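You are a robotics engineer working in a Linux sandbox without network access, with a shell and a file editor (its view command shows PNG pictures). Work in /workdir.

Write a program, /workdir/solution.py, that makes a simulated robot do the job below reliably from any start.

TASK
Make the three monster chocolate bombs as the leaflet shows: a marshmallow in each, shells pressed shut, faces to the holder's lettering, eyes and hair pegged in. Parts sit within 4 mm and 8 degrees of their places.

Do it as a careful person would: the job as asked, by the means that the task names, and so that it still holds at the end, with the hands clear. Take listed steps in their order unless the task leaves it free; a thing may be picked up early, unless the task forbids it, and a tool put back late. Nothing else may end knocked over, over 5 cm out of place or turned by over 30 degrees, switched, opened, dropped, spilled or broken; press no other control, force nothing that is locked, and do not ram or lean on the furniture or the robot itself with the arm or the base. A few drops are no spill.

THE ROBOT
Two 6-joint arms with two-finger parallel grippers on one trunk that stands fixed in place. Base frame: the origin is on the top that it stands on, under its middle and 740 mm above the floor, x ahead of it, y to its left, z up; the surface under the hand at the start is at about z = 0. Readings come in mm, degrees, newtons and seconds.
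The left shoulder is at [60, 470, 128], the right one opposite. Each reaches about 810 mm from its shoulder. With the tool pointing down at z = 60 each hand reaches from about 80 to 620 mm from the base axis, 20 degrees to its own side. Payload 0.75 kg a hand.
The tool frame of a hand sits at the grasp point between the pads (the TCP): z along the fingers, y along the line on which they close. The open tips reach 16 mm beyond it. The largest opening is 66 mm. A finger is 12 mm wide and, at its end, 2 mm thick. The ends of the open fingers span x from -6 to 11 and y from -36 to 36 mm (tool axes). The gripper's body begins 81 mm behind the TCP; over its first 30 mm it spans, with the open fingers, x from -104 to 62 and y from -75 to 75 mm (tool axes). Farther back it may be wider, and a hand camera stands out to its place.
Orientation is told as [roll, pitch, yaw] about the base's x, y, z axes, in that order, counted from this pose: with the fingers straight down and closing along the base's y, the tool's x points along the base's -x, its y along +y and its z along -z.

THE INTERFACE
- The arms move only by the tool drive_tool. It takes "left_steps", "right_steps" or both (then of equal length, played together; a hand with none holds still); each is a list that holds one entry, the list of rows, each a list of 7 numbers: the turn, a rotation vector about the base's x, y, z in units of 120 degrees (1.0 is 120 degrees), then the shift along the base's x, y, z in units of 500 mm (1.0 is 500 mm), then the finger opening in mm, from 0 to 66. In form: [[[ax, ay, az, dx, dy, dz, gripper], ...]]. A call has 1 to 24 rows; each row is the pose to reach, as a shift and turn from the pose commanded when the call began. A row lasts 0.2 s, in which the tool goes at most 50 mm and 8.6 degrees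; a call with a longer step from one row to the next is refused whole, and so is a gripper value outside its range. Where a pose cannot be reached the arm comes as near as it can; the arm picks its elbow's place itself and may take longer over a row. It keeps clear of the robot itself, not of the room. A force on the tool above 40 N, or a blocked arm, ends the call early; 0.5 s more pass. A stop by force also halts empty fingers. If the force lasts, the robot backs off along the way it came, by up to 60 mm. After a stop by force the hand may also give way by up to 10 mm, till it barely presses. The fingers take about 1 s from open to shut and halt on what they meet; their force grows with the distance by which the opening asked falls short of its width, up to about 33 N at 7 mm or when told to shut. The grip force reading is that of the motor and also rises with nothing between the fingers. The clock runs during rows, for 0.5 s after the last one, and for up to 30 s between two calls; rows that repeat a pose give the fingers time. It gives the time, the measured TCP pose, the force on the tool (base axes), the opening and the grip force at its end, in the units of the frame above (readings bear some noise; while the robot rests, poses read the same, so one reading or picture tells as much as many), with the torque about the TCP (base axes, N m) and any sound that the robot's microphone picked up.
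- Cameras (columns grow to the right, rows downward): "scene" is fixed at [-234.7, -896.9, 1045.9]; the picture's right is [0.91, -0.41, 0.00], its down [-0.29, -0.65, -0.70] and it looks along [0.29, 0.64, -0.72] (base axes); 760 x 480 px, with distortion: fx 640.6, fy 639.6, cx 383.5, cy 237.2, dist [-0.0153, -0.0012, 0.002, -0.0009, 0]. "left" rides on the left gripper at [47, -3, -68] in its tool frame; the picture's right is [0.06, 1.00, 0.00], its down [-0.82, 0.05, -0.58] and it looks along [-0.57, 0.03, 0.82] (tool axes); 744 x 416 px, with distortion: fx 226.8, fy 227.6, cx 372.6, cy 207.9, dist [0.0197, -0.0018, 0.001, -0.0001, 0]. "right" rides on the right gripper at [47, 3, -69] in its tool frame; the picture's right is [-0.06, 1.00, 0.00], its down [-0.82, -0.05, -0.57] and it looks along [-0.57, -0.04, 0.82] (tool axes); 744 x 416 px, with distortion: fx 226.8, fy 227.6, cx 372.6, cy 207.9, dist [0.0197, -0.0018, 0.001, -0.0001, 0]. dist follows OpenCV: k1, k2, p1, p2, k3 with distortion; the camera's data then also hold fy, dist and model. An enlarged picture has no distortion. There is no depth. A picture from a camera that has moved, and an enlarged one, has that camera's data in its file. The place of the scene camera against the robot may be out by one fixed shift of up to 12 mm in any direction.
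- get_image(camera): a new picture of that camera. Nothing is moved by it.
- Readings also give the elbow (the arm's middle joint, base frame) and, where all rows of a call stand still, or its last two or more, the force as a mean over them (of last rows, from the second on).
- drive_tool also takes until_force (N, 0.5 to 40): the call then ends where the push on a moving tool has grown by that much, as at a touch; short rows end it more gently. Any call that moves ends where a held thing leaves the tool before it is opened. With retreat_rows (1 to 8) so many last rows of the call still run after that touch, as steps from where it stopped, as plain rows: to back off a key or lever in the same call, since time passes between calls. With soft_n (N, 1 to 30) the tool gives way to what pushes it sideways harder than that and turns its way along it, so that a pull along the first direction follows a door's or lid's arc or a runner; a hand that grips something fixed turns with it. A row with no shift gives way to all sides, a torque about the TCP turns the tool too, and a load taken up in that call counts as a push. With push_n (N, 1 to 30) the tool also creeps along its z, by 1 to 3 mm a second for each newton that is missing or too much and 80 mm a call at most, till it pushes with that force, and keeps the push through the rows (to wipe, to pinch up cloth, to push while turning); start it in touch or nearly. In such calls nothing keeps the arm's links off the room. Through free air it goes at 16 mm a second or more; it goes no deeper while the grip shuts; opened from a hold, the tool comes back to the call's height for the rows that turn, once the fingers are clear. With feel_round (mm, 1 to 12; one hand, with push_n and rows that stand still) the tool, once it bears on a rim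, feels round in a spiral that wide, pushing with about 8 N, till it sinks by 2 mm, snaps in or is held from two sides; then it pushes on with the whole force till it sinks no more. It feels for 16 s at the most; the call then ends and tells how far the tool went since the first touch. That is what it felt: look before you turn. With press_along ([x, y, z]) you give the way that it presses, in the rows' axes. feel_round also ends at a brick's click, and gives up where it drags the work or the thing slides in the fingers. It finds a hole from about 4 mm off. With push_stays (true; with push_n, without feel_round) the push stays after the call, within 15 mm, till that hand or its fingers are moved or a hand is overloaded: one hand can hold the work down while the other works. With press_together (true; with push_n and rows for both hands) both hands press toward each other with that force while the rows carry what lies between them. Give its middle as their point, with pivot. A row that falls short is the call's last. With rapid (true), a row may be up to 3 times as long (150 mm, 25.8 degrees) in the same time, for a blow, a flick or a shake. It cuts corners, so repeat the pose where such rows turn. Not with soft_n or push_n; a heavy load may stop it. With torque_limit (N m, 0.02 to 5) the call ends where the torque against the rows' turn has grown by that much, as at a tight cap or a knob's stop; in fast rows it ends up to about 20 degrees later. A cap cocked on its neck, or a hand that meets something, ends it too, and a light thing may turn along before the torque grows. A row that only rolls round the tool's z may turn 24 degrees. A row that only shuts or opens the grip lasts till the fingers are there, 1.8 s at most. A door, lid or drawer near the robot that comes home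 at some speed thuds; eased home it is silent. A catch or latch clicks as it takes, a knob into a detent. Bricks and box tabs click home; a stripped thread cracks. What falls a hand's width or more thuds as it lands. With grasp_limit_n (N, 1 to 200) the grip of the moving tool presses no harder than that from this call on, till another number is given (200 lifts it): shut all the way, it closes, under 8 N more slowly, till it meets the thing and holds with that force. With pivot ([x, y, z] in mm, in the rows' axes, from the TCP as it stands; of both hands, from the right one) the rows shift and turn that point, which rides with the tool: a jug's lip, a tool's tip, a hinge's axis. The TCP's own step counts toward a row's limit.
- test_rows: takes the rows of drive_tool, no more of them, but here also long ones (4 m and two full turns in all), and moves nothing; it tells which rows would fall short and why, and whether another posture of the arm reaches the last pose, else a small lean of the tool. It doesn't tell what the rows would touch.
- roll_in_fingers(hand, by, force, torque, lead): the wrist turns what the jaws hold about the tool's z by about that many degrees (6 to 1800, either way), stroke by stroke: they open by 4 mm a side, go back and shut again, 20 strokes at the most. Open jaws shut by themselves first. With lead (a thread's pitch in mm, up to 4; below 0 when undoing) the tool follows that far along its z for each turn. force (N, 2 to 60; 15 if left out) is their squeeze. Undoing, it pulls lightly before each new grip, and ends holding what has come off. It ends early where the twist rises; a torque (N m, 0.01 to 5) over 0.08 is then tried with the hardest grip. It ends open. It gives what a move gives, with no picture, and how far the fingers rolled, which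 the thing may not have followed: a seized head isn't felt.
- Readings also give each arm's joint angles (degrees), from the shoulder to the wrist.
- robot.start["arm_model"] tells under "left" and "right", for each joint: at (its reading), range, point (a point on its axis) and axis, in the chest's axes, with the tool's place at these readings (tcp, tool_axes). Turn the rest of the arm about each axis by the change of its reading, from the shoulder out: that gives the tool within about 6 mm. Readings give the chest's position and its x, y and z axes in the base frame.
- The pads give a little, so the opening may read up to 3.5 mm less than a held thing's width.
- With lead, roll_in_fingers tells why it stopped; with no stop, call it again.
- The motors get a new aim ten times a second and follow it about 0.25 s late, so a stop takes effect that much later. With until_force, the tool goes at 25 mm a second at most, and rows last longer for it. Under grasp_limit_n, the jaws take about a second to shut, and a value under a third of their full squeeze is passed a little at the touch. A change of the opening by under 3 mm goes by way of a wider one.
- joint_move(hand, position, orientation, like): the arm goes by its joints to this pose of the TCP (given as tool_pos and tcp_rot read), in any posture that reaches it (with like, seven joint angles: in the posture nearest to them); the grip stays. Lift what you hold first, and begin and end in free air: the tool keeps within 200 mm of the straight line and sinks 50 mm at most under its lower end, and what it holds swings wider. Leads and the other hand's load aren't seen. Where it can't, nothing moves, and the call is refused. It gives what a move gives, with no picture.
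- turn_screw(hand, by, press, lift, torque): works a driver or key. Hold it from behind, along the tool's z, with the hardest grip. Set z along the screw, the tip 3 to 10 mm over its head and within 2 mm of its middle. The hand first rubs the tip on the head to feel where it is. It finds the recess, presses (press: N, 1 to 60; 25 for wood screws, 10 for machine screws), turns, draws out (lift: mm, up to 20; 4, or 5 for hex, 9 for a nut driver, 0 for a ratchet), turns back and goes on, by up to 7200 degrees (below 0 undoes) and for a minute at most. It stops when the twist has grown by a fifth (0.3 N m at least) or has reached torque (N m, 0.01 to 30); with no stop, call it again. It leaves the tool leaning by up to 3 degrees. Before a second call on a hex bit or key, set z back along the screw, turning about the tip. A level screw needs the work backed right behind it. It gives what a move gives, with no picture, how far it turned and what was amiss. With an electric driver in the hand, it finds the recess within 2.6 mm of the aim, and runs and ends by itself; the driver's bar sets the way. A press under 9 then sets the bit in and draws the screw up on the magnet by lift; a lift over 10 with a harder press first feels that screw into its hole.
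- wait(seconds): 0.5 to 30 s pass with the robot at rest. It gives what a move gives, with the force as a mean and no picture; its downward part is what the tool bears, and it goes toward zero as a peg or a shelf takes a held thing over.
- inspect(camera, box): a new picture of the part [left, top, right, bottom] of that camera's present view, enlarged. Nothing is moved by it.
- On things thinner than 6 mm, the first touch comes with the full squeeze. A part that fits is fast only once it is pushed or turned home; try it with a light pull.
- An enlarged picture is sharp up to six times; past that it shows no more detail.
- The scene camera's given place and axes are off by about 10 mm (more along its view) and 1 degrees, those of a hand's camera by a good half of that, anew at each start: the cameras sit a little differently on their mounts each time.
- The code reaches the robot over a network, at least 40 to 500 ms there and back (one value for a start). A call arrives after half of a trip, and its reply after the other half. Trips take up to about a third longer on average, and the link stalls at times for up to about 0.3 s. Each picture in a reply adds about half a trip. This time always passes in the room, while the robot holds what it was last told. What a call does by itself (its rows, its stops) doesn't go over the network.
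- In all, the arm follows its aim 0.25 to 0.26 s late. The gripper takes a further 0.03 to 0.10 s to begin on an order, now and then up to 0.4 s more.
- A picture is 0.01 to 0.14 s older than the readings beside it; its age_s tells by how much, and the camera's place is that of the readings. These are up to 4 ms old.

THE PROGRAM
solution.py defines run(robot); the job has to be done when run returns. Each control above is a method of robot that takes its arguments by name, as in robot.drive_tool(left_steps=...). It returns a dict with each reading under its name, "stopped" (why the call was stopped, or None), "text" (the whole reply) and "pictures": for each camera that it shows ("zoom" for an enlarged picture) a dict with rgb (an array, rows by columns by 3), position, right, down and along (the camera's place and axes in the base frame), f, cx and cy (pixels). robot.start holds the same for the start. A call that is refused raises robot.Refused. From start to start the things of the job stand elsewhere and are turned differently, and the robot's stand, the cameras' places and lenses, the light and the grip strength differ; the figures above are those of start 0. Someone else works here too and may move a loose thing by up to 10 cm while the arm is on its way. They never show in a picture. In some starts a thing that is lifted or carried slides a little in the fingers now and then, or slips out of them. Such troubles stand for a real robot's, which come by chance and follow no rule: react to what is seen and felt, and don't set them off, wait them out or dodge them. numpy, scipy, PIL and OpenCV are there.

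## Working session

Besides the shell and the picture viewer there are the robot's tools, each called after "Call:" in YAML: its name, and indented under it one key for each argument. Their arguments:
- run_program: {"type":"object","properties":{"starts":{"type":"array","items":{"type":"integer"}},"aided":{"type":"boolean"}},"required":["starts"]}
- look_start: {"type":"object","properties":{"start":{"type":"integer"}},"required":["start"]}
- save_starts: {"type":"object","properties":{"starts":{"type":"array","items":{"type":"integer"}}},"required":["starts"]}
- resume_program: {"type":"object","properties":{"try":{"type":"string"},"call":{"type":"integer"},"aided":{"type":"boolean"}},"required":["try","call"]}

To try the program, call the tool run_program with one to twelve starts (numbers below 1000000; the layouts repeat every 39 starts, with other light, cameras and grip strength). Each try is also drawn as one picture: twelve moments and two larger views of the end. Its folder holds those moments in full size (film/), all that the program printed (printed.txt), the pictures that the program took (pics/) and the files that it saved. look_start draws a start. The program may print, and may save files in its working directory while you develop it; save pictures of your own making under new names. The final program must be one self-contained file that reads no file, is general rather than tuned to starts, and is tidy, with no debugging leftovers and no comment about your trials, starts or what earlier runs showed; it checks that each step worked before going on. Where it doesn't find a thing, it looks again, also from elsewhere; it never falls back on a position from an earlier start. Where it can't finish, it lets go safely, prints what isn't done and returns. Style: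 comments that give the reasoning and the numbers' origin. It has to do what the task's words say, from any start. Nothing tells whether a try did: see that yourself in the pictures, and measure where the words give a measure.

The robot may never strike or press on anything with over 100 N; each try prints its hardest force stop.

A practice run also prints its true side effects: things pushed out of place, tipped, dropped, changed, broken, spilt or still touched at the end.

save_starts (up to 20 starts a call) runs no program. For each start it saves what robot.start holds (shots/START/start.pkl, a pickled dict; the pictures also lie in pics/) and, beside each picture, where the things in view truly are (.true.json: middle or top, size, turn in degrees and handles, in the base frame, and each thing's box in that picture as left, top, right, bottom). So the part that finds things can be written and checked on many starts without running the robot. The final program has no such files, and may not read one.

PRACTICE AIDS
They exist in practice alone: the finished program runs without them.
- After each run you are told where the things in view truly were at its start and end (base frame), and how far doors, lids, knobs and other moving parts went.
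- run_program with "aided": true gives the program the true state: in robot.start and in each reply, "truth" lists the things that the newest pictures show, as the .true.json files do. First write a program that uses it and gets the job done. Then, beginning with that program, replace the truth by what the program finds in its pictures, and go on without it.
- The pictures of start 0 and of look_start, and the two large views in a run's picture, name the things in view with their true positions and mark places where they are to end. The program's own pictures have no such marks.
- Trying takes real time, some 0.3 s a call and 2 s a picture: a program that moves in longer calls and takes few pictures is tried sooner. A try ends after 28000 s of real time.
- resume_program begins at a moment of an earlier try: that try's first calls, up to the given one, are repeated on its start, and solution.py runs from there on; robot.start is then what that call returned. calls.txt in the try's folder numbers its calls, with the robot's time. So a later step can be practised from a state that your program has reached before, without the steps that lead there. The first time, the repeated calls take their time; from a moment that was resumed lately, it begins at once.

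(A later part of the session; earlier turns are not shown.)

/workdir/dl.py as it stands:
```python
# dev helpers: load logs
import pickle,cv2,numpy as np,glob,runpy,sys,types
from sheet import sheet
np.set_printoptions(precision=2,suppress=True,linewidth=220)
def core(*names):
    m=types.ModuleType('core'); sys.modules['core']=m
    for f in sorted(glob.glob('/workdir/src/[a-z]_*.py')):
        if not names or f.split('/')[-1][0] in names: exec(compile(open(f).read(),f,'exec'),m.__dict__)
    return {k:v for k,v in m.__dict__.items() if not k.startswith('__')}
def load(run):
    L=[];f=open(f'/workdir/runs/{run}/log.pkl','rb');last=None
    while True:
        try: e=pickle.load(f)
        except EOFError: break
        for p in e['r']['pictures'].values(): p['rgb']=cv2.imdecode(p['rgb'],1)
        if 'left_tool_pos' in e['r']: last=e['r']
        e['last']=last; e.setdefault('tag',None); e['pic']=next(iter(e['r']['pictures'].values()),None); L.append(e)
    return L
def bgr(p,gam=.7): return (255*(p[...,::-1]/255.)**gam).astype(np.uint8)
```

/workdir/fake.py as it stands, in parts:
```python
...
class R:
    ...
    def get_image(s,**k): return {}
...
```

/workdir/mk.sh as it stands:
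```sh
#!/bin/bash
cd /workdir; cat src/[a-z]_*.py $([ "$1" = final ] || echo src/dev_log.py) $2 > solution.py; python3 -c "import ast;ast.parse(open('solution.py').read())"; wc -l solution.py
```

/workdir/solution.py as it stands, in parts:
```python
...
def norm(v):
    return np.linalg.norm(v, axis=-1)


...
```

```bash
cd /workdir && sed -n 1850,2260p solution.py
```

```text
                return Leg(0, part, arm, inverse(part.pose) @ tool, goal)
            if part.kind.stands_for is not goal.kind:
                goal = resting_places(self.world, self.arms, part, part.kind.steady)[0]
        seats = [goal] + [seat for seat in self.seats if seat.kind is goal.kind and seat is not goal and not seat.part and self.ready(seat)]
        legs = [[first_leg(self.world, self.arms, part, seat, False) for part in parts] for seat in seats[:len(parts)]]
        costs = np.minimum([[leg.cost for leg in row] for row in legs], 12)
        # Easy parts go first, which makes room round the others.
        costs[0] *= 1.1
        leg = legs[0][linear_sum_assignment(costs)[1][0]]
        for part in sorted(parts, key=lambda part: part is not leg.part):
            if leg.cost > (8 if part is leg.part else 99):
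                leg = first_leg(self.world, self.arms, part, goal, True)
        if not np.isfinite(leg.cost) and parts[0].kind.slim:
            leg = min((endwise_leg(self.world, arm, part) for arm in self.arms for part in parts), key=lambda leg: leg.cost)
        if not np.isfinite(leg.cost):
            raise self.lose(parts[0], 'cannot be taken as it seems to lie')
        return leg

    def grasp(self, arm, part, tool):
        """Come down on a part and close the fingers. False if they do not hold its width."""
        # A face is held by its form only below its rim, so the fingers go nearly to the ground.
        fingers = apply(tool, finger_points(arm.opening))
        sink = min(SINK * part.kind.faced, self.world.clearance(fingers, [part]).min() + 2)
        for seat in self.seats:
            if seat.cocks(part):
                # Here they stay above the bottom shell, or they would lift it too.
                sink = fingers[:, 2].min() - seat.pose[2, 3] - 2.5
        tool = shift(-sink * Z) @ tool
        arm.descend(tool, 1.3)
        if arm.above(tool) < -2.5:
            # A joint has broken free of its friction and let the hand sink too deep.
            arm.descend(tool, 1.3)
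        if arm.above(tool) < 5:
            arm.grip(0, grasp_limit_n=part.kind.force)
        part.hold = inverse(arm.pose) @ part.pose
        part.hold[1, 3] -= apply(part.hold, [part.kind.middle])[0, 1]
        if self.holding(arm, part):
            return True
        arm.grip(opening_for(part.span))
        return False

    @staticmethod
    def holding(arm, part):
        """The pads give, so the gap reads up to 3.5 mm less than the width."""
        return -5.5 < arm.gap - part.span < 2

    def pick(self, leg):
        """Take a part as planned, having looked once more where it is."""
        part, arm, kind = leg.part, leg.arm, leg.part.kind
        foot, part.hold, arm.snapped = part.bottom, inverse(leg.grasp), False
        self.travel(arm, arm.reach(shift(HOVER * Z) @ part.pose @ leg.grasp), opening_for(part.span), part)
        if not follow(part, self.look(arm, apply(part.pose, kind.bounds * 1.35))):
            raise self.lose(part, 'is no longer where it was', foot)
        if not self.grasp(arm, part, part.pose @ leg.grasp):
            raise self.lose(part, 'was not between the fingers as it should be', foot)
        if arm.snapped and kind.faced:
            part.shut = True
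            arm.grip(OPEN)
            raise Trouble(f'the {kind.name} has snapped shut under the squeeze, so it stays')
        self.held, self.carrier, self.taken_at = part, arm, arm.pose
        self.rise(arm)

    def put_back(self):
        """Return the held part to where it came from, to be looked at anew; unless it has fallen."""
        part, arm = self.held, self.carrier
        arm.grip(0)
        if not self.holding(arm, part):
            part.pose = arm.pose @ part.hold
            self.lose(part, 'has slipped')
            return
        self.rise(arm, 15)
        self.travel(arm, arm.reach(shift(HOVER * Z) @ self.taken_at), part=part)
        arm.descend(self.taken_at, 2)
        arm.grip(opening_for(part.span))
        self.lose(part, 'was put back', part.bottom)

    # ------------------------------------------------------------ placing

    def cheapest(self, arm, tools, opening, part, degrees=100):
        """The least awkward of these tool poses; turning the hand by so many degrees costs 1."""
        turns = norm(rotation_between(arm.pose, tools))
        costs = working_costs(self.world, arm, tools, opening, part) + turns / degrees
        if not np.isfinite(costs.min()):
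            self.world.mishaps.append(tools[turns.argmin()])
            raise Trouble(f'the hand finds no room for its work on the {part.kind.name}')
        return tools[costs.argmin()]

    def tool_for(self, arm, seat, degrees):
        """A tool pose that puts the held part on its seat; a round part may take any spin."""
        part, spins = self.held, np.zeros(1)
        if not part.kind.faced:
            spins = level_spins(seat.pose, 7.5) + 90 - heading(part.hold[1, :3])
        target = seat.pose @ turn(Z, spins)
        if part.kind is MARSHMALLOWS:
            target = np.r_[target, target @ shift(2 * part.kind.middle) @ turn(turn(Z, heading(part.hold[1, :3]))[:3, 0], 180)]
        # At the end of its reach the hand may have to leave the part a little aslant; it settles when let go.
        for slants in ([0], [-4, 4], [-9, 9] if seat.base is MAT else [-6, 6]):
            holds = shift(place(part.hold)) @ turn(Y, slants) @ shift(-place(part.hold)) @ part.hold
            with suppress(Trouble):
                return self.cheapest(arm, np.concatenate(target @ inverse(holds)[:, None]), opening_for(part.span, True), part, degrees)
        raise Trouble(f'the hand finds no way to put the {part.kind.name} down')

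    def stand_off(self, arm, tool, seat):
        """A posture above a tool pose, drawn back till the camera sees the seat clear of the held part."""
        part = self.held
        tools = shift((HOVER + seat.entry - 6) * Z - np.arange(0, 61, 4)[:, None] * unit(tool[:3, 0] * [1, 1, 0])) @ tool
        points = np.r_[HAND_BODY, finger_points(arm.gap), apply(part.hold, part.kind.bounds)]
        costs = 99 * (self.world.clearance(apply(tools, points), [part]).min(1) < 5) + 99 * np.maximum(-arm.leeway(arm.solve(tools)), 0)
        held, placed = (apply(T @ part.hold, [part.kind.middle])[..., 0, :] - place(arm.mount) for T in (np.eye(4), inverse(tools) @ tool))
        apart = heading(placed[:, [2, 0]]) - heading(held[[2, 0]])
        return arm.reach(tools[np.argmin(abs(apart - (11.5 + 0.26 * part.kind.width)) + costs + 0.01 * np.arange(len(tools)))])

    def surroundings(self, seat):
        """Points that a picture should hold to show a seat and what it belongs to."""
        if isinstance(seat.base, Seat):
            return apply(seat.base.part.pose, seat.base.kind.bounds * 1.1)
        return apply(seat.pose, ring(20 if seat.base is MAT else 65, 0, 12))

    def line_up(self, arm, seat):
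        """Bring the held part near a seat, look how it is held and where the seat is; returns the tool's goal."""
        part = self.held
        for _ in range(2):
            tool = self.tool_for(arm, seat, 100)
            self.travel(arm, self.stand_off(arm, tool, seat), part=part)
            view = self.look(arm, np.r_[apply(arm.pose @ part.hold, part.kind.bounds * 1.2), self.surroundings(seat)])
            if not self.holding(arm, part) or not check_hold(part, view):
                raise Trouble(f'the {part.kind.name} is not in the fingers as it was')
            view.hide(apply(view.tool @ part.hold, part.kind.shape.points), 1)
            seen = seat.base is not MAT and self.match(seat.base, view)
            if not seen and seat.base not in (MAT, self.vouched):
                self.doubted = seat.base
                self.world.mishaps.append(tool)
                raise Trouble(f'the place for the {part.kind.name} is not as it was')
            if seen and seat.kind.faced:
                # This is the last chance to see the marshmallow, unless the face hides it already.
                filling = self.seats_on(seat.base)[0]
                shown = view.sees(apply(filling.pose, MARSHMALLOW.points)).mean() > 0.3
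                if shown and not (follow(filling.part, view) and filling.holds(filling.part)):
                    raise self.vacate(filling, 'has moved in its shell')
            tool = self.tool_for(arm, seat, 8)
            # What the camera has measured holds only for nearly the same posture.
            if norm(rotation_between(arm.pose, tool)) < 12:
                break
        return tool

    def lifts_bomb(self, arm, seat):
        """Raise a peg by less than a paper case is deep, and see whether the bomb comes with it."""
        face, before = seat.base.part, arm.tip
        self.rise(arm, 11)
        view = self.look(arm, self.surroundings(seat))
        view.hide(apply(view.tool @ self.held.hold, seat.kind.shape.points), 1)
        T, _ = max((refit(face.kind, shift(share * (arm.tip - before)) @ face.pose, view, [2, 2, 1], [3, 3, 4]) for share in (0, 1)),
                   key=lambda result: result[1])
        return T[2, 3] > face.pose[2, 3] + 3.5

    def lead_in(self, arm, seat):
        """Lower the held part into its seat. If it lands on the rim, lift it, look and try again."""
        part = self.held
        for tries, peck in enumerate(PECKS[:None if seat.kind.pegged else 3]):
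            tool = self.line_up(arm, seat)
            tool = shift(unit(tool[:3, :2].T * [1, 1, 0]).T @ peck) @ tool
            if seat.force:
                arm.descend(shift((seat.entry + 2) * Z) @ tool, 0.7)
                arm.bear_down(tool, seat.force)
                arm.snapped &= seat.kind.faced
            else:
                arm.descend(tool, 1.0)
            # Heights are good to 2 mm, seldom worse; a peg on the rim stands 8 mm too high.
            height, stalled = arm.above(tool), arm.pose
            low = height < (2.5 if seat.kind.pegged and not tries else 4.2 + SINK * seat.kind.faced)
            # A face's lip has 2 mm of play; much farther aside, it rides on the rim.
            if arm.snapped or low and not (seat.kind.faced and norm(arm.miss(tool)[:2]) > 3.2):
                return
            if low:
                # The fingertips may have caught the bottom shell too, so from now on this is the place to go back to.
                self.taken_at = stalled
            if seat.kind.pegged and isinstance(seat.base, Seat) and self.lifts_bomb(arm, seat):
                arm.bear_down(stalled, seat.force)
                return
            if part.kind.slim and height > 4.2:
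                # A touch at another height than the rim's shows an error in depth, which the picture could not.
                sight = unit(place(arm.mount) - apply(part.hold, [part.kind.middle])[0])
                steep = tool[2, :3] @ sight
                part.hold = shift(np.clip(seat.entry - height, -10, 3) * steep / (steep**2 + 0.25) * sight) @ part.hold
            self.rise(arm, HOVER - arm.above(stalled))
        self.world.mishaps.append(tool)
        self.doubted = None if seat.base is MAT else seat.base
        raise Trouble(f'the {seat.kind.name} does not go in')

    def put(self, arm, seat):
        """Set the held part on a seat, let go, and look whether it has stayed there."""
        part, kind = self.held, self.held.kind
        self.lead_in(arm, seat)
        # Any spring left in the joints would push the part aside as the fingers open. A fingertip that
        # rests on a bottom shell's rim tilts it, and letting it rock back would jolt the marshmallow.
        arm.drive([raised(arm, arm.joints, 1.3 * (kind.faced and not arm.snapped))], pace=0.2, push=0)
        arm.grip(opening_for(part.span, True))
        self.held, part.pose = None, seat.pose
        seat.tries += 1
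        self.rise(arm)
        part.shut = arm.snapped and kind.faced
        view = self.look(arm, np.r_[apply(part.pose, kind.bounds * 1.35), self.surroundings(seat)])
        if kind.pegged and isinstance(seat.base, Seat):
            if not covered(seat, view):
                self.doubted = seat.base
                raise self.lose(part, 'did not stay in its socket', seat.bottom)
        elif not follow(part, view) and not part.shut:
            raise self.lose(part, 'did not stay as it was put', part.bottom)
        if kind is MARSHMALLOWS and isinstance(seat.base, Seat):
            view.hide(apply(part.pose, kind.shape.points), 1)
            self.match(seat.base, view)

    def tip_over(self, arm, seat):
        """Let an overturned shell go where it can fall upright; it then has to be found anew."""
        part = self.held
        tool = self.tool_for(arm, seat, 100)
        self.travel(arm, arm.reach(shift(HOVER * Z) @ tool), part=part)
        arm.descend(tool, 3)
        arm.grip(OPEN)
        self.rise(arm)
        # It rolls on by about its radius, the way that its axis swings.
        part.pose = shift(place(seat.pose) - SHELL * axis_of(seat.pose) * [1, 1, 0])
        self.lose(part, 'was let go')

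    def working_arm(self, tools, opening, part):
        """The arm and the tool pose, out of these, that suit best."""
        costs = [working_costs(self.world, arm, tools, opening, part).min() + self.parked(arm) for arm in self.arms]
        arm = self.arms[np.argmin(costs)]
        return arm, self.cheapest(arm, tools, opening, part)

    def hover_over(self, face, tools, opening):
        """Take a hand above the best of these tool poses. Returns it, and that pose as it sees the face from there."""
        arm, tool = self.working_arm(tools, opening, face)
        self.travel(arm, arm.reach(shift(HOVER * Z) @ tool), opening)
        before = place(face.pose)
        if not follow(face, self.look(arm, apply(face.pose, face.kind.bounds * 1.2))):
            self.world.mishaps.append(tool)
            raise self.lose(face, 'is not as it was put', face.bottom)
        return arm, shift(place(face.pose) - before) @ tool

    def press_shut(self, face, seat):
        """Press on a face's crown with the closed fingertips till the shells are heard to snap."""
        turns = downward(*grid(np.arange(0, 360, 15), np.arange(-30, 31, 10)).T)
        for force in PRESSES:
            if face.shut:
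                break
            arm, tool = self.hover_over(face, shift(place(face.pose) + (SHELL + 0.5) * Z) @ turns @ shift(-TIP), 2)
            if not seat.holds(face):
                break
            arm.snapped = False
            arm.descend(shift(3 * Z) @ tool, 1.0)
            arm.bear_down(tool, force)
            self.rise(arm)
            # Shells that sit flush after the hardest press have snapped unheard.
            face.shut = arm.snapped or (force == PRESSES[-1] and place(face.pose)[2] < place(seat.pose)[2] + 1.5)
        return face.shut

    def straighten(self, seat):
        """Turn a finished bomb in its case till it faces the lettering; the pegs tend to turn it."""
        face = seat.part
        for _ in range(5):
            if not self.recheck(seat):
                self.settle_doubt(seat)
            target = seat.base.pose @ seat.offset
            off, turns = (place(face.pose) - place(target)) * [1, 1, 0], rotation_between(target, face.pose)
            # A case centres its bomb to 2.2 mm, which is better than the two arms agree; only a gross offset tells.
            off = off * (norm(off) > 6)
            if abs(turns[2]) < 3 and norm(turns[:2]) < 5.5 and not off.any():
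                return True
            arm, tool = self.working_arm(face.pose @ grasps(face.kind, np.arange(0, 360, 15)), OPEN, face)
            grasp = inverse(face.pose) @ tool
            self.travel(arm, arm.reach(shift(HOVER * Z) @ tool), OPEN)
            self.match(seat, self.look(arm, apply(face.pose, face.kind.bounds * 1.3)), 4)
            if self.grasp(arm, face, face.pose @ grasp):
                # It is barely lifted, so that it cannot fall.
                spot = place(face.pose) - off + Z
                arm.drive([arm.reach(shift(spot - place(target)) @ target @ inverse(face.hold))], pace=0.15, push=0)
                move = arm.pose @ face.hold @ inverse(face.pose)
                arm.grip(OPEN)
                for part in [face] + [socket.part for socket in self.seats_on(seat) if socket.part]:
                    part.pose = move @ part.pose
            self.rise(arm)
        return False

    # ------------------------------------------------------------ the course of the work

    def recover(self):
        """After any trouble: free the hand, take it clear, and look for whatever is in doubt."""
        if self.held:
            self.put_back()
        for arm in self.arms:
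            if self.upset and not self.parked(arm):
                self.rise(arm)
        self.upset = False
        if self.doubted:
            base, self.doubted = self.doubted, None
            self.settle_doubt(base)
        while self.leads:
            lead = self.leads.pop()
            if self.lacking(lead.family):
                self.examine(lead)
            if self.lacking(lead.family):
                self.take_stock(self.views_round(lead.point), lead.point)

    def advance(self, goal):
        """One step toward filling a seat: accept a part that sits there, look for one, or move one."""
        if goal.part or not self.ready(goal):
            return
        parts = self.loose(goal.kind)
        there = next((part for part in parts if part.shut or goal.holds(part)), None)
        if there and (not goal.kind.faced or self.press_shut(there, goal)):
            goal.take(there)
            self.vouched = None
        elif parts or self.in_the_way(goal):
            leg = self.plan(goal)
            tool = leg.part.pose @ leg.grasp
            try:
                self.pick(leg)
                (self.tip_over if leg.part.kind.rights_at else self.put)(leg.arm, leg.seat)
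            except Trouble:
                self.world.mishaps.append(tool)
                raise
        else:
            self.look_for(goal.kind)

    def look_for(self, wanted):
        """Search the holder for a missing part, then all the table."""
        self.find_holder()
        self.search_seats(wanted)
        if self.loose(wanted):
            return
        # One of the loose parts may have been taken for something else, so start afresh.
        for kind in KINDS:
            if kind.family == wanted.family and self.rounds:
                self.world.parts = [part for part in self.world.parts if part not in self.loose(kind)]
        self.search_all()

    def ready(self, seat):
        """Whether the earlier steps on this seat's bomb are done."""
        if not isinstance(seat.base, Seat):
            return True
        return bool(seat.base.part) and (not seat.kind.faced or bool(self.seats_on(seat.base)[0].part))

    def attempt(self, step, *arguments):
        """Do a step with free hands and fresh knowledge; report any trouble and leave it to the next.

        The errors other than Trouble come from a picture or a fit that has nothing to go on.
        """
        try:
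            self.recover()
            return step(*arguments)
        except (Trouble, ValueError, IndexError, cv2.error, self.robot.Refused) as trouble:
            print('Trouble:', trouble)
            self.upset = True

    def due(self, seat):
        """Whether a seat can be worked on; after five searches of the table a missing part is given up."""
        return not seat.part and self.ready(seat) and bool(self.rounds < 5 or self.leads or self.loose(seat.kind))

    def build(self):
        """Fill the seats, always the earliest step first, then true up the bombs. Returns what is left undone."""
        faces, crooked = [seat for seat in self.seats if seat.kind.faced], []
        for _ in range(3):
            turns = [seat for seat in self.seats for _ in range(12)]
            while seat := next(filter(self.due, turns), None):
                turns.remove(seat)
                self.attempt(self.advance, seat)
            self.attempt(self.find_holder)
            crooked = [seat for seat in faces if seat.part and not self.attempt(self.straighten, seat)]
            if all(seat.part for seat in self.seats) and not crooked:
                break
        return ([f'one {seat.kind.name} is not in place' for seat in self.seats if not seat.part]
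                + [f'the {seat.kind.name} is not seen to sit straight' for seat in crooked])

    def leave(self):
        """Let go of anything still held, low down, and fold both arms away."""
        with suppress(Trouble):
            if self.held:
                self.put_back()
        with suppress(Trouble):
            if self.held:
                self.carrier.descend(shift((self.taken_at[2, 3] - self.carrier.pose[2, 3]) * Z) @ self.carrier.pose, 9)
                self.carrier.grip(OPEN)
        for arm in self.arms:
            with suppress(Trouble):
                self.park(arm)

    def work(self):
        """Do the whole job. Returns what is left undone."""
        while self.rounds < 3:
            self.attempt(lambda: self.take_stock(self.calibrate()))
            if LEAFLET in self.world.slabs:
                self.sought = KINDS + OVERTURNED
                return self.build()
            self.rounds += 1
        return ['the holder was not found, so nothing is built']


def run(robot):
    job = Job(robot)
    undone = job.work()
    job.leave()
    print('Not done: ' + '; '.join(undone) if undone else 'All three bombs are made.')
```

```bash
cd /workdir && python3 t102.py 046 048 049 2>&1 | tail -22; cat runs/050_start182/pics/006_zoom.json | head -c 700; echo; awk '{print $4}' runs/050_start182/calls.txt | sort | uniq -c; cat lv.py | head -40
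```

```text
90
mm 4.5 bowl 2.2 rel 2.2 048_start164 1 644 first mm 1.0 rel 1.0
mm 4.2 bowl 1.4 rel 2.8 046_start154 1 574 first mm 1.0 rel 1.4
mm 4.0 bowl 1.4 rel 3.2 048_start170 1 640 first mm 1.4 rel 0.0
mm 3.6 bowl 2.2 rel 1.4 046_start152 2 575 first mm 2.0 rel 1.4
mm 3.5 bowl 1.9 rel 2.2 048_start169 0 769 first mm 1.9 rel 1.4
mm 3.2 bowl 2.2 rel 1.0 046_start155 1 679 first mm 3.2 rel 2.0
mm 3.2 bowl 1.4 rel 2.0 048_start170 0 640 first mm 0.0 rel 1.0
mm 3.0 bowl 2.0 rel 1.0 049_start177 0 645 first mm 3.6 rel 3.2
mm 3.0 bowl 2.0 rel 1.0 049_start176 1 659 first mm 2.2 rel 1.0
mm 3.0 bowl 2.0 rel 1.0 046_start152 0 575 first mm 2.0 rel 1.0
mm 3.0 bowl 2.4 rel 1.0 048_start167 0 822 first mm 1.3 rel 1.4
mm 3.0 bowl 2.1 rel 2.0 048_start169 2 769 first mm 1.1 rel 1.0
mm 2.8 bowl 1.4 rel 1.4 049_start176 0 659 first mm 2.2 rel 1.0
mm 2.8 bowl 1.4 rel 1.4 046_start152 1 575 first mm 1.0 rel 0.0
[[1.6 1.4 1. ]
 [2.2 1.5 1.4]
 [3.  2.1 2. ]
 [3.7 2.3 2.9]]
{"position": [210.5, 53.6, 269.0], "right": [0.9171, 0.3987, 0.0009], "down": [0.3261, -0.7515, 0.5735], "along": [0.2294, -0.5257, -0.8192], "f": 453.9, "cx": 370.1, "cy": 291.2, "age_s": 0.124}
    546 drive_tool
     37 get_image
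    112 inspect
# log viewer: python3 lv.py RUN n1 n2 ...   (overlays of the fits made on the views numbered so)
from dl import *
globals().update(core())
KN={k.name:k for k in KINDS+OVERTURNED}
def events(run):
    f=open(glob.glob(f'/workdir/runs/{run}*/log.pkl')[0] if not run[-1].isdigit() else f'/workdir/runs/{run}/log.pkl','rb'); E=[]
    while True:
        try: E.append(pickle.load(f))
        except Exception: return E
def mkarm(hand,st):
    a=Arm.__new__(Arm); Chain.__init__(a,hand); a.hand=hand; a.told=Chain(hand)
    a.zero_error,a.base,a.mount,a.told_mount,a.finger_mount,a.aim,a.bias,a.opening=st['arms'][hand=='right'][:8]; return a
def mkview(e,arm=None):
    v=View.__new__(View); v.rgb=cv2.imdecode(e['jpg'],1)[...,::-1].copy(); v.f,v.centre,v.read,v.gap,v.n=e['f'],e['centre'],e['read'],e['gap'],e['n']
    v.filled=np.pad(np.ones(np.subtract(v.rgb.shape[:2],4),np.uint8),2)
    if not e['zoom']:
        K=np.array([[v.f,0,v.centre[0]],[0,v.f,v.centre[1]],[0,0,1]]); v.filled=cv2.erode(np.uint8(v.rgb.max(2)>3),np.ones((5,5)))*v.filled
    v.arm=arm or mkarm(e['hand'],e['state']); v.develop(); v.locate(); v.zoom=e['zoom']; v.state=e['state']; return v
def mkworld(st):
    W=World(); W.slabs={globals()[k]:T for k,T in st['slabs'].items() if T is not None}
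    for n,T,fx in st['parts']: W.parts.append(Part(KN[n],T)); W.parts[-1].fixed=fx
    return W
def overlay(v,items,gam=.7,mask=True):
    im=bgr(v.rgb,gam).copy()
    if mask: im[v.clear==0,0]=np.minimum(im[v.clear==0,0].astype(int)+30,255)
    for sh,T in items:
        for e in sh.edges(v,T,.8):
            for p,w in zip(v.project(apply(T,e.points)),e.weights/np.maximum(e.worth,1e-3)*(abs(e.misfit(T))<.3)): cv2.circle(im,tuple((p*16).astype(int)),22,(0,255,0) if w>.5 else (0,0,255),-1,cv2.LINE_AA,4)
    return im
def show(run,ns,out='v/s1.png',cols=3,scale=.7):
    E=events(run); ims=[]; lab=[]
    for e in E:
        if e['what']=='view' and e['n'] in ns:
            it=[(KN[x['kind']].shape if x['kind'] in KN else globals()[x['kind']],x['pose']) for x in E if x.get('view')==e['n']]+[(KN[x['result'][0][1]].shape,x['result'][0][2]) for x in E if x['what']=='identify' and x['views'][-1]==e['n'] and x['result']]
            ims.append(overlay(mkview(e),it)); lab.append(e['n'])
    sheet(ims,out,cols,scale,lab)
if __name__=='__main__': show(sys.argv[1],list(map(int,sys.argv[2:])))
```

```bash
cd /workdir && cp solution.py final_050.py && cat > probe.py <<'EOF'
import numpy as np
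def run(robot):
    r = robot.get_image(camera='scene'); truth = r['truth']
    h = next(t for t in truth if 'holder' in t['name']); a = np.radians(h['yaw'])
    R = np.array([[np.cos(a), np.sin(a)], [-np.sin(a), np.cos(a)]]); seen = {}
    pic = r['pictures']['scene']
    for k, x in enumerate((-85, 0, 85)):
        c = np.r_[np.array(h['centre'][:2]) + R.T @ [x, 0], 45]; d = c - pic['position']
        u = np.array([d @ pic['right'], d @ pic['down']]) / (d @ np.array(pic['along'])) * pic['f'] + [pic['cx'], pic['cy']]
        T = robot.inspect(camera='scene', box=[int(u[0] - 24), int(u[1] - 18), int(u[0] + 24), int(u[1] + 18)])['truth']
        m = [t for t in T if 'marsh' in t['name'] and np.linalg.norm(np.subtract(t['centre'], c)) < 25]
        b = [t for t in T if 'bottom' in t['name'] and np.linalg.norm(np.subtract(t['centre'], c)) < 25]
        print(k, [(t['centre'], 'tilt', t.get('tilt'), 'off case %.1f' % np.linalg.norm(np.subtract(t['centre'], c)[:2]),
                   'off shell %.1f' % np.linalg.norm(np.subtract(t['centre'], b[0]['centre'])[:2]) if b else None) for t in m] or [t['name'] for t in T])
EOF
cp probe.py solution.py; for s in 182 183 184 185 186 187 188 189 190 191; do tail -1 runs/050_start$s/calls.txt; done
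```

```text
695 1245.3 s drive_tool
654 1206.2 s drive_tool
632 1131.0 s drive_tool
691 1296.4 s drive_tool
699 1358.7 s drive_tool
635 1312.1 s drive_tool
655 1232.5 s drive_tool
634 1212.8 s drive_tool
588 1023.8 s drive_tool
588 963.1 s drive_tool
```

Call:
resume_program:
  try: "050_start188"
  call: 655
  aided: true

```text
start 188: the program ran to its end; ended at 1234 s after 4 calls; force stops 0; side effects: none; picture: runs/051_start188/film.png
truly, at the start (base frame, mm): case holder middle [340.0, 8.0, 26.0], turned -90.0 degrees; green bottom shell middle [480.0, 363.0, 24.0], turned -91.0 degrees; large marshmallow middle [248.0, -170.0, 22.0], turned 89.0 degrees; pegged candy eye middle [165.0, 127.0, 7.0], turned 102.0 degrees; pegged candy eye middle [270.0, -335.0, 21.0], turned 39.0 degrees; hair tuft middle [201.0, 90.0, 24.0], turned 86.0 degrees; orange bottom shell middle [468.0, 35.0, 24.0], turned -51.0 degrees; large marshmallow middle [342.0, -344.0, 22.0], turned 15.0 degrees; pegged candy eye middle [480.0, -177.0, 21.0], turned -137.0 degrees; pegged candy eye middle [481.0, -76.0, 21.0], turned -2.0 degrees; hair tuft middle [434.0, -76.0, 24.0], turned -94.0 degrees; purple bottom shell middle [215.0, 194.0, 24.0], turned 64.0 degrees; large marshmallow middle [394.0, -370.0, 22.0], turned -72.0 degrees; pegged candy eye middle [465.0, -107.0, 21.0], turned -116.0 degrees; pegged candy eye middle [315.0, -158.0, 21.0], turned 129.0 degrees; hair tuft middle [405.0, -308.0, 24.0], turned -9.0 degrees
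truly, at the end (base frame, mm): case holder middle [340.0, 8.0, 26.0], turned -90.0 degrees; green bottom shell middle [339.0, 93.0, 38.0], turned -96.0 degrees; pegged candy eye middle [336.0, 103.0, 78.0], turned 109.0 degrees; pegged candy eye middle [336.0, -68.0, 78.0], turned -12.0 degrees; hair tuft middle [353.0, 93.0, 81.0], turned -78.0 degrees; orange bottom shell middle [339.0, 8.0, 38.0], turned -54.0 degrees; pegged candy eye middle [335.0, 84.0, 78.0], turned -109.0 degrees; pegged candy eye middle [334.0, 18.0, 78.0], turned 86.0 degrees; hair tuft middle [352.0, 8.0, 81.0], turned -110.0 degrees; purple bottom shell middle [339.0, -78.0, 38.0], turned 57.0 degrees; pegged candy eye middle [334.0, -1.0, 78.0], turned -56.0 degrees; pegged candy eye middle [336.0, -87.0, 78.0], turned 138.0 degrees; hair tuft middle [353.0, -78.0, 81.0], turned -123.0 degrees; green face shell middle [339.0, 93.0, 60.0], turned -91.0 degrees; orange face shell middle [339.0, 8.0, 60.0], turned -91.0 degrees; purple face shell middle [339.0, -78.0, 60.0], turned -90.0 degrees
0 [([339.0, 93.0, 45.0], 'tilt', 0, 'off case 1.0', 'off shell 0.0')]
1 [([338.0, 7.0, 45.0], 'tilt', 0, 'off case 2.2', 'off shell 1.4')]
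2 [([339.0, -77.0, 45.0], 'tilt', 0, 'off case 1.0', 'off shell 1.0')]
```

Call:
resume_program:
  try: "050_start186"
  call: 699
  aided: true

```text
start 186: the program ran to its end; ended at 1361 s after 4 calls; force stops 0; side effects: none; picture: runs/052_start186/film.png
truly, at the start (base frame, mm): case holder middle [290.0, 8.0, 26.0], turned -90.0 degrees; green bottom shell middle [162.0, 58.0, 24.0], turned 97.0 degrees; large marshmallow middle [423.0, -148.0, 22.0], turned -17.0 degrees; pegged candy eye middle [158.0, -82.0, 21.0], turned 150.0 degrees; pegged candy eye middle [403.0, 22.0, 21.0], turned -62.0 degrees; hair tuft middle [460.0, -321.0, 24.0], turned 70.0 degrees; orange bottom shell middle [401.0, 315.0, 24.0], turned -75.0 degrees; large marshmallow middle [350.0, -149.0, 22.0], turned -149.0 degrees; pegged candy eye middle [360.0, -202.0, 21.0], turned -36.0 degrees; pegged candy eye middle [418.0, 121.0, 21.0], turned 69.0 degrees; hair tuft middle [441.0, 27.0, 24.0], turned -24.0 degrees; purple bottom shell middle [142.0, 168.0, 24.0], turned -67.0 degrees; large marshmallow middle [482.0, -272.0, 10.0], turned -25.0 degrees; pegged candy eye middle [207.0, -54.0, 21.0], turned -168.0 degrees; pegged candy eye middle [383.0, -390.0, 9.0], turned 142.0 degrees; hair tuft middle [215.0, -331.0, 24.0], turned 104.0 degrees
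truly, at the end (base frame, mm): case holder middle [290.0, 8.0, 26.0], turned -90.0 degrees; green bottom shell middle [290.0, 92.0, 38.0], turned 92.0 degrees; large marshmallow middle [289.0, -75.0, 45.0], turned -13.0 degrees; pegged candy eye middle [286.0, -1.0, 78.0], turned -146.0 degrees; pegged candy eye middle [286.0, 83.0, 78.0], turned -87.0 degrees; hair tuft middle [304.0, 7.0, 81.0], turned -167.0 degrees; orange bottom shell middle [290.0, 8.0, 38.0], turned -80.0 degrees; large marshmallow middle [290.0, 8.0, 45.0], turned -156.0 degrees; pegged candy eye middle [285.0, -86.0, 78.0], turned 51.0 degrees; pegged candy eye middle [287.0, 18.0, 78.0], turned -177.0 degrees; hair tuft middle [304.0, 92.0, 81.0], turned -121.0 degrees; purple bottom shell middle [289.0, -76.0, 38.0], turned -86.0 degrees; large marshmallow middle [289.0, 93.0, 45.0], turned 1.0 degrees; pegged candy eye middle [286.0, 102.0, 78.0], turned -37.0 degrees; pegged candy eye middle [285.0, -67.0, 78.0], turned 161.0 degrees; hair tuft middle [302.0, -76.0, 81.0], turned 124.0 degrees
0 [([289.0, 93.0, 45.0], 'tilt', 0, 'off case 1.0', 'off shell 1.4')]
1 [([290.0, 8.0, 45.0], 'tilt', 0, 'off case 0.0', 'off shell 0.0')]
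2 [([289.0, -75.0, 45.0], 'tilt', 0, 'off case 2.2', 'off shell 1.0')]
```

Call:
resume_program:
  try: "050_start189"
  call: 634
  aided: true

```text
start 189: the program ran to its end; ended at 1214 s after 4 calls; force stops 0; side effects: none; picture: runs/053_start189/film.png
truly, at the start (base frame, mm): case holder middle [290.0, 8.0, 26.0], turned -90.0 degrees; green bottom shell middle [315.0, 254.0, 24.0], turned 171.0 degrees; large marshmallow middle [328.0, -157.0, 22.0], turned 35.0 degrees; pegged candy eye middle [405.0, -267.0, 21.0], turned -127.0 degrees; pegged candy eye middle [123.0, -242.0, 7.0], turned 90.0 degrees; hair tuft middle [447.0, -199.0, 24.0], turned 89.0 degrees; orange bottom shell middle [304.0, 343.0, 24.0], turned -4.0 degrees; large marshmallow middle [156.0, -313.0, 22.0], turned 108.0 degrees; pegged candy eye middle [451.0, -76.0, 21.0], turned 111.0 degrees; pegged candy eye middle [223.0, -359.0, 21.0], turned -34.0 degrees; hair tuft middle [305.0, -379.0, 24.0], turned -94.0 degrees; purple bottom shell middle [139.0, 47.0, 24.0], turned 84.0 degrees; large marshmallow middle [398.0, -345.0, 22.0], turned 82.0 degrees; pegged candy eye middle [147.0, -111.0, 21.0], turned 35.0 degrees; pegged candy eye middle [212.0, -36.0, 21.0], turned 172.0 degrees; hair tuft middle [250.0, -321.0, 24.0], turned 170.0 degrees
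truly, at the end (base frame, mm): case holder middle [290.0, 8.0, 26.0], turned -90.0 degrees; green bottom shell middle [290.0, 91.0, 38.0], turned 173.0 degrees; large marshmallow middle [288.0, -79.0, 45.0], turned 35.0 degrees; pegged candy eye middle [286.0, -1.0, 78.0], turned 21.0 degrees; pegged candy eye middle [284.0, -70.0, 78.0], turned 6.0 degrees; hair tuft middle [302.0, -79.0, 81.0], turned 104.0 degrees; orange bottom shell middle [290.0, 9.0, 38.0], turned -1.0 degrees; pegged candy eye middle [284.0, -88.0, 78.0], turned 121.0 degrees; pegged candy eye middle [286.0, 18.0, 78.0], turned 43.0 degrees; hair tuft middle [304.0, 9.0, 81.0], turned -100.0 degrees; purple bottom shell middle [289.0, -79.0, 38.0], turned 90.0 degrees; pegged candy eye middle [285.0, 101.0, 78.0], turned 70.0 degrees; pegged candy eye middle [286.0, 82.0, 78.0], turned -172.0 degrees; hair tuft middle [303.0, 92.0, 81.0], turned -135.0 degrees; green face shell middle [290.0, 91.0, 60.0], turned -88.0 degrees; orange face shell middle [290.0, 9.0, 60.0], turned -90.0 degrees
0 ['case holder', 'green bottom shell', 'large marshmallow', 'pegged candy eye', 'pegged candy eye', 'hair tuft', 'orange bottom shell', 'pegged candy eye', 'pegged candy eye', 'hair tuft', 'purple bottom shell', 'large marshmallow', 'pegged candy eye', 'pegged candy eye', 'hair tuft', 'green face shell']
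1 [([290.0, 9.0, 45.0], 'tilt', 0, 'off case 1.0', 'off shell 0.0')]
2 [([288.0, -79.0, 45.0], 'tilt', 0, 'off case 2.8', 'off shell 1.0')]
```

Call:
resume_program:
  try: "050_start182"
  call: 695
  aided: true

```text
start 182: the program ran to its end; ended at 1246 s after 4 calls; force stops 0; side effects: none; picture: runs/054_start182/film.png
truly, at the start (base frame, mm): case holder middle [290.0, 8.0, 26.0], turned -90.0 degrees; green bottom shell middle [364.0, 389.0, 24.0], turned 81.0 degrees; large marshmallow middle [393.0, 3.0, 22.0], turned -22.0 degrees; pegged candy eye middle [123.0, 79.0, 9.0], turned -90.0 degrees; pegged candy eye middle [369.0, -314.0, 21.0], turned -139.0 degrees; hair tuft middle [434.0, 28.0, 24.0], turned 159.0 degrees; orange bottom shell middle [105.0, 228.0, 12.0], turned -137.0 degrees; large marshmallow middle [204.0, -377.0, 22.0], turned 176.0 degrees; pegged candy eye middle [430.0, -33.0, 21.0], turned -156.0 degrees; pegged candy eye middle [427.0, -102.0, 21.0], turned 114.0 degrees; hair tuft middle [224.0, -156.0, 19.0], turned -1.0 degrees; purple bottom shell middle [364.0, 238.0, 24.0], turned 4.0 degrees; large marshmallow middle [445.0, -328.0, 22.0], turned 42.0 degrees; pegged candy eye middle [288.0, -147.0, 21.0], turned 165.0 degrees; pegged candy eye middle [412.0, -147.0, 21.0], turned -151.0 degrees; hair tuft middle [109.0, -199.0, 12.0], turned 80.0 degrees
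truly, at the end (base frame, mm): case holder middle [290.0, 8.0, 26.0], turned -90.0 degrees; green bottom shell middle [290.0, 94.0, 38.0], turned 78.0 degrees; large marshmallow middle [291.0, 94.0, 45.0], turned -24.0 degrees; pegged candy eye middle [285.0, 85.0, 78.0], turned -27.0 degrees; pegged candy eye middle [285.0, 17.0, 78.0], turned -125.0 degrees; hair tuft middle [303.0, 94.0, 81.0], turned -2.0 degrees; orange bottom shell middle [289.0, 7.0, 38.0], turned -129.0 degrees; pegged candy eye middle [286.0, 104.0, 78.0], turned -160.0 degrees; pegged candy eye middle [284.0, -2.0, 78.0], turned 42.0 degrees; hair tuft middle [304.0, -75.0, 81.0], turned 6.0 degrees; purple bottom shell middle [290.0, -75.0, 38.0], turned 1.0 degrees; pegged candy eye middle [287.0, -65.0, 78.0], turned 153.0 degrees; pegged candy eye middle [287.0, -84.0, 78.0], turned -99.0 degrees; hair tuft middle [302.0, 7.0, 81.0], turned -142.0 degrees; green face shell middle [290.0, 94.0, 60.0], turned -92.0 degrees; orange face shell middle [289.0, 7.0, 60.0], turned -91.0 degrees
0 [([291.0, 94.0, 45.0], 'tilt', 0, 'off case 1.4', 'off shell 1.0')]
1 [([288.0, 7.0, 45.0], 'tilt', 0, 'off case 2.2', 'off shell 1.0')]
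2 ['case holder', 'green bottom shell', 'large marshmallow', 'pegged candy eye', 'pegged candy eye', 'hair tuft', 'orange bottom shell', 'pegged candy eye', 'pegged candy eye', 'hair tuft', 'purple bottom shell', 'large marshmallow', 'pegged candy eye', 'pegged candy eye', 'hair tuft', 'green face shell']
```

```bash
cd /workdir && cat > probe.py <<'EOF'
import numpy as np
def run(robot):
    r = robot.get_image(camera='scene'); truth = r['truth']
    h = next(t for t in truth if 'holder' in t['name']); a = np.radians(h['yaw'])
    R = np.array([[np.cos(a), np.sin(a)], [-np.sin(a), np.cos(a)]]); pic = r['pictures']['scene']; rng = np.random.default_rng(0)
    for k, x in enumerate((-85, 0, 85)):
        c = np.r_[np.array(h['centre'][:2]) + R.T @ [x, 0], 45]; d = c - pic['position']
        u0 = np.array([d @ pic['right'], d @ pic['down']]) / (d @ np.array(pic['along'])) * pic['f'] + [pic['cx'], pic['cy']]
        for i in range(14):
            u = u0 + rng.uniform(-12, 12, 2); s = rng.uniform(20, 70)
            T = robot.inspect(camera='scene', box=[int(u[0] - s), int(u[1] - .7 * s), int(u[0] + s), int(u[1] + .7 * s)])['truth']
            m = [t for t in T if 'marsh' in t['name'] and np.linalg.norm(np.subtract(t['centre'], c)) < 25]
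            if m: break
        print(k, i, [(t['centre'], 'tilt', t.get('tilt'), 'off case %.1f' % np.linalg.norm(np.subtract(t['centre'], c)[:2])) for t in m])
EOF
cp probe.py solution.py
cat > t107.py <<'EOF'
# for each case: the last close pictures of a try in which a white marshmallow shows in its shell
import sys, glob, json, numpy as np, cv2
sys.path.insert(0,'/workdir')
H={182:(290,8,-90),183:(290,8,-90),184:(340,8,-90),185:(302,-69,-6),186:(290,8,-90),187:(290,8,-90),188:(340,8,-90),189:(290,8,-90),190:(290,8,-90),191:(290,8,-90)}
for s in map(int,sys.argv[1:]):
    x,y,a=H[s]; a=np.radians(a); rows=[]
    for f in sorted(glob.glob(f'/workdir/runs/050_start{s}/pics/*_zoom.json')):
        j=json.load(open(f)); n=int(f.split('/')[-1][:3])
        p=np.array(j['position']); al=np.array(j['along']); g=p+al*(55-p[2])/al[2]
        l=np.array([[np.cos(a),np.sin(a)],[-np.sin(a),np.cos(a)]])@(g[:2]-[x,y])
        if abs(l[1])<55 and abs(l[0])<140: rows.append((n,int(np.clip(round(l[0]/85),-1,1))+1,f[:-4]+'png'))
    rows=[r for r in rows if 150<r[0]<420][:32]
    out=np.zeros((4*135,8*200,3),np.uint8)
    for i,(n,k,f) in enumerate(rows):
        im=cv2.resize(cv2.imread(f),(200,135),interpolation=cv2.INTER_AREA); cv2.putText(im,f'{n}',(2,14),0,.5,(0,255,255),1)
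        out[i//8*135:i//8*135+135,i%8*200:i%8*200+200]=im
    cv2.imwrite(f'/workdir/v/mm{s}.png',out)
EOF
python3 t107.py 183 184 185 187 190 191 182 189; python3 -c "
import cv2,numpy as np
cv2.imwrite('/workdir/v/mmA.png',np.vstack([cv2.imread(f'/workdir/v/mm{s}.png') for s in (183,184)]))"
```

```text
(no output)
```

Call:
resume_program:
  try: "050_start182"
  call: 695
  aided: true

```text
start 182: the program ran to its end; ended at 1253 s after 43 calls; force stops 0; side effects: none; picture: runs/055_start182/film.png
truly, at the start (base frame, mm): case holder middle [290.0, 8.0, 26.0], turned -90.0 degrees; green bottom shell middle [364.0, 389.0, 24.0], turned 81.0 degrees; large marshmallow middle [393.0, 3.0, 22.0], turned -22.0 degrees; pegged candy eye middle [123.0, 79.0, 9.0], turned -90.0 degrees; pegged candy eye middle [369.0, -314.0, 21.0], turned -139.0 degrees; hair tuft middle [434.0, 28.0, 24.0], turned 159.0 degrees; orange bottom shell middle [105.0, 228.0, 12.0], turned -137.0 degrees; large marshmallow middle [204.0, -377.0, 22.0], turned 176.0 degrees; pegged candy eye middle [430.0, -33.0, 21.0], turned -156.0 degrees; pegged candy eye middle [427.0, -102.0, 21.0], turned 114.0 degrees; hair tuft middle [224.0, -156.0, 19.0], turned -1.0 degrees; purple bottom shell middle [364.0, 238.0, 24.0], turned 4.0 degrees; large marshmallow middle [445.0, -328.0, 22.0], turned 42.0 degrees; pegged candy eye middle [288.0, -147.0, 21.0], turned 165.0 degrees; pegged candy eye middle [412.0, -147.0, 21.0], turned -151.0 degrees; hair tuft middle [109.0, -199.0, 12.0], turned 80.0 degrees
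truly, at the end (base frame, mm): case holder middle [290.0, 8.0, 26.0], turned -90.0 degrees; green bottom shell middle [290.0, 94.0, 38.0], turned 78.0 degrees; pegged candy eye middle [285.0, 85.0, 78.0], turned -27.0 degrees; pegged candy eye middle [285.0, 17.0, 78.0], turned -125.0 degrees; hair tuft middle [303.0, 94.0, 81.0], turned -2.0 degrees; orange bottom shell middle [289.0, 7.0, 38.0], turned -129.0 degrees; pegged candy eye middle [286.0, 104.0, 78.0], turned -160.0 degrees; pegged candy eye middle [284.0, -2.0, 78.0], turned 42.0 degrees; hair tuft middle [304.0, -75.0, 81.0], turned 6.0 degrees; purple bottom shell middle [290.0, -75.0, 38.0], turned 1.0 degrees; pegged candy eye middle [287.0, -65.0, 78.0], turned 153.0 degrees; pegged candy eye middle [287.0, -84.0, 78.0], turned -99.0 degrees; hair tuft middle [302.0, 7.0, 81.0], turned -142.0 degrees; green face shell middle [290.0, 94.0, 60.0], turned -92.0 degrees; orange face shell middle [289.0, 7.0, 60.0], turned -91.0 degrees; purple face shell middle [290.0, -75.0, 60.0], turned -90.0 degrees
0 13 []
1 13 []
2 13 []
```

View /workdir/v/mmA.png

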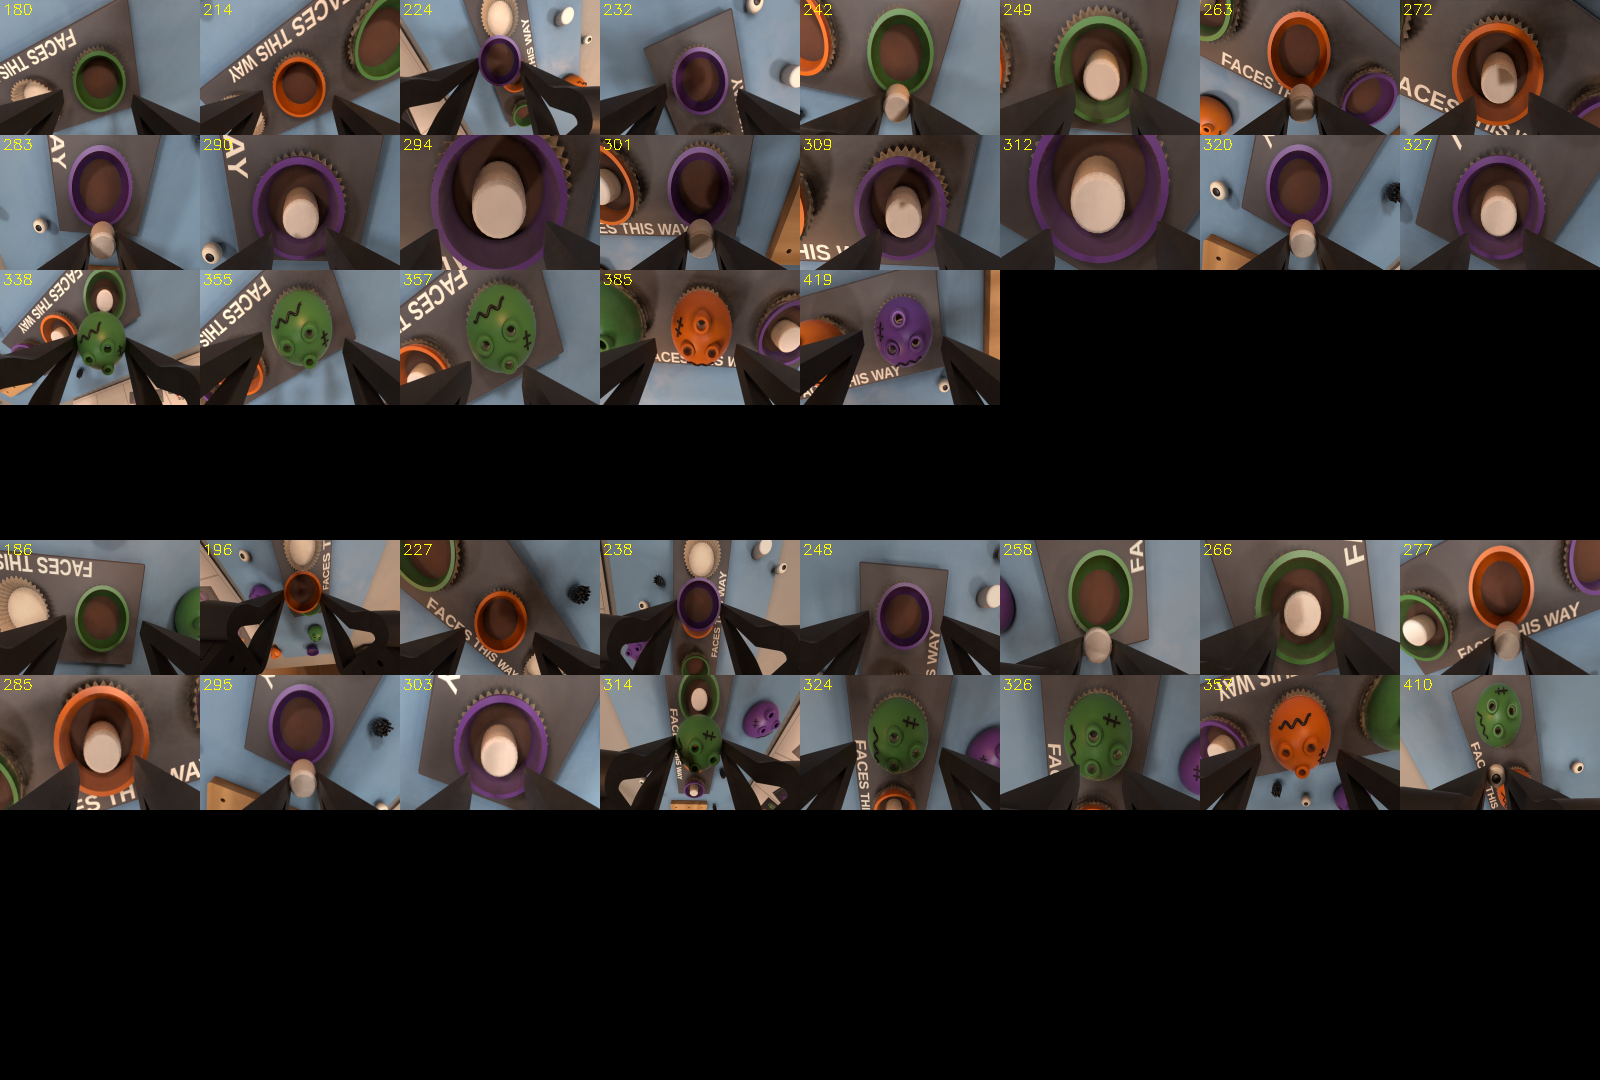

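```bash
cd /workdir && ./mk.sh final && cmp solution.py runs/050_start182/solution.py && echo identical && python3 -c "
import cv2,numpy as np
def rows(s):
    im=cv2.imread(f'/workdir/v/mm{s}.png'); n=max(i for i in range(4) if im[i*135:(i+1)*135].any())+1; im=im[:n*135].copy(); cv2.putText(im,str(s),(60,20),0,.7,(0,0,255),2); return im
cv2.imwrite('/workdir/v/mmA.png',np.vstack([rows(s) for s in (185,187,190)]))
cv2.imwrite('/workdir/v/mmB.png',np.vstack([rows(s) for s in (191,182,189)]))"
```

```text
2252 solution.py
identical
```

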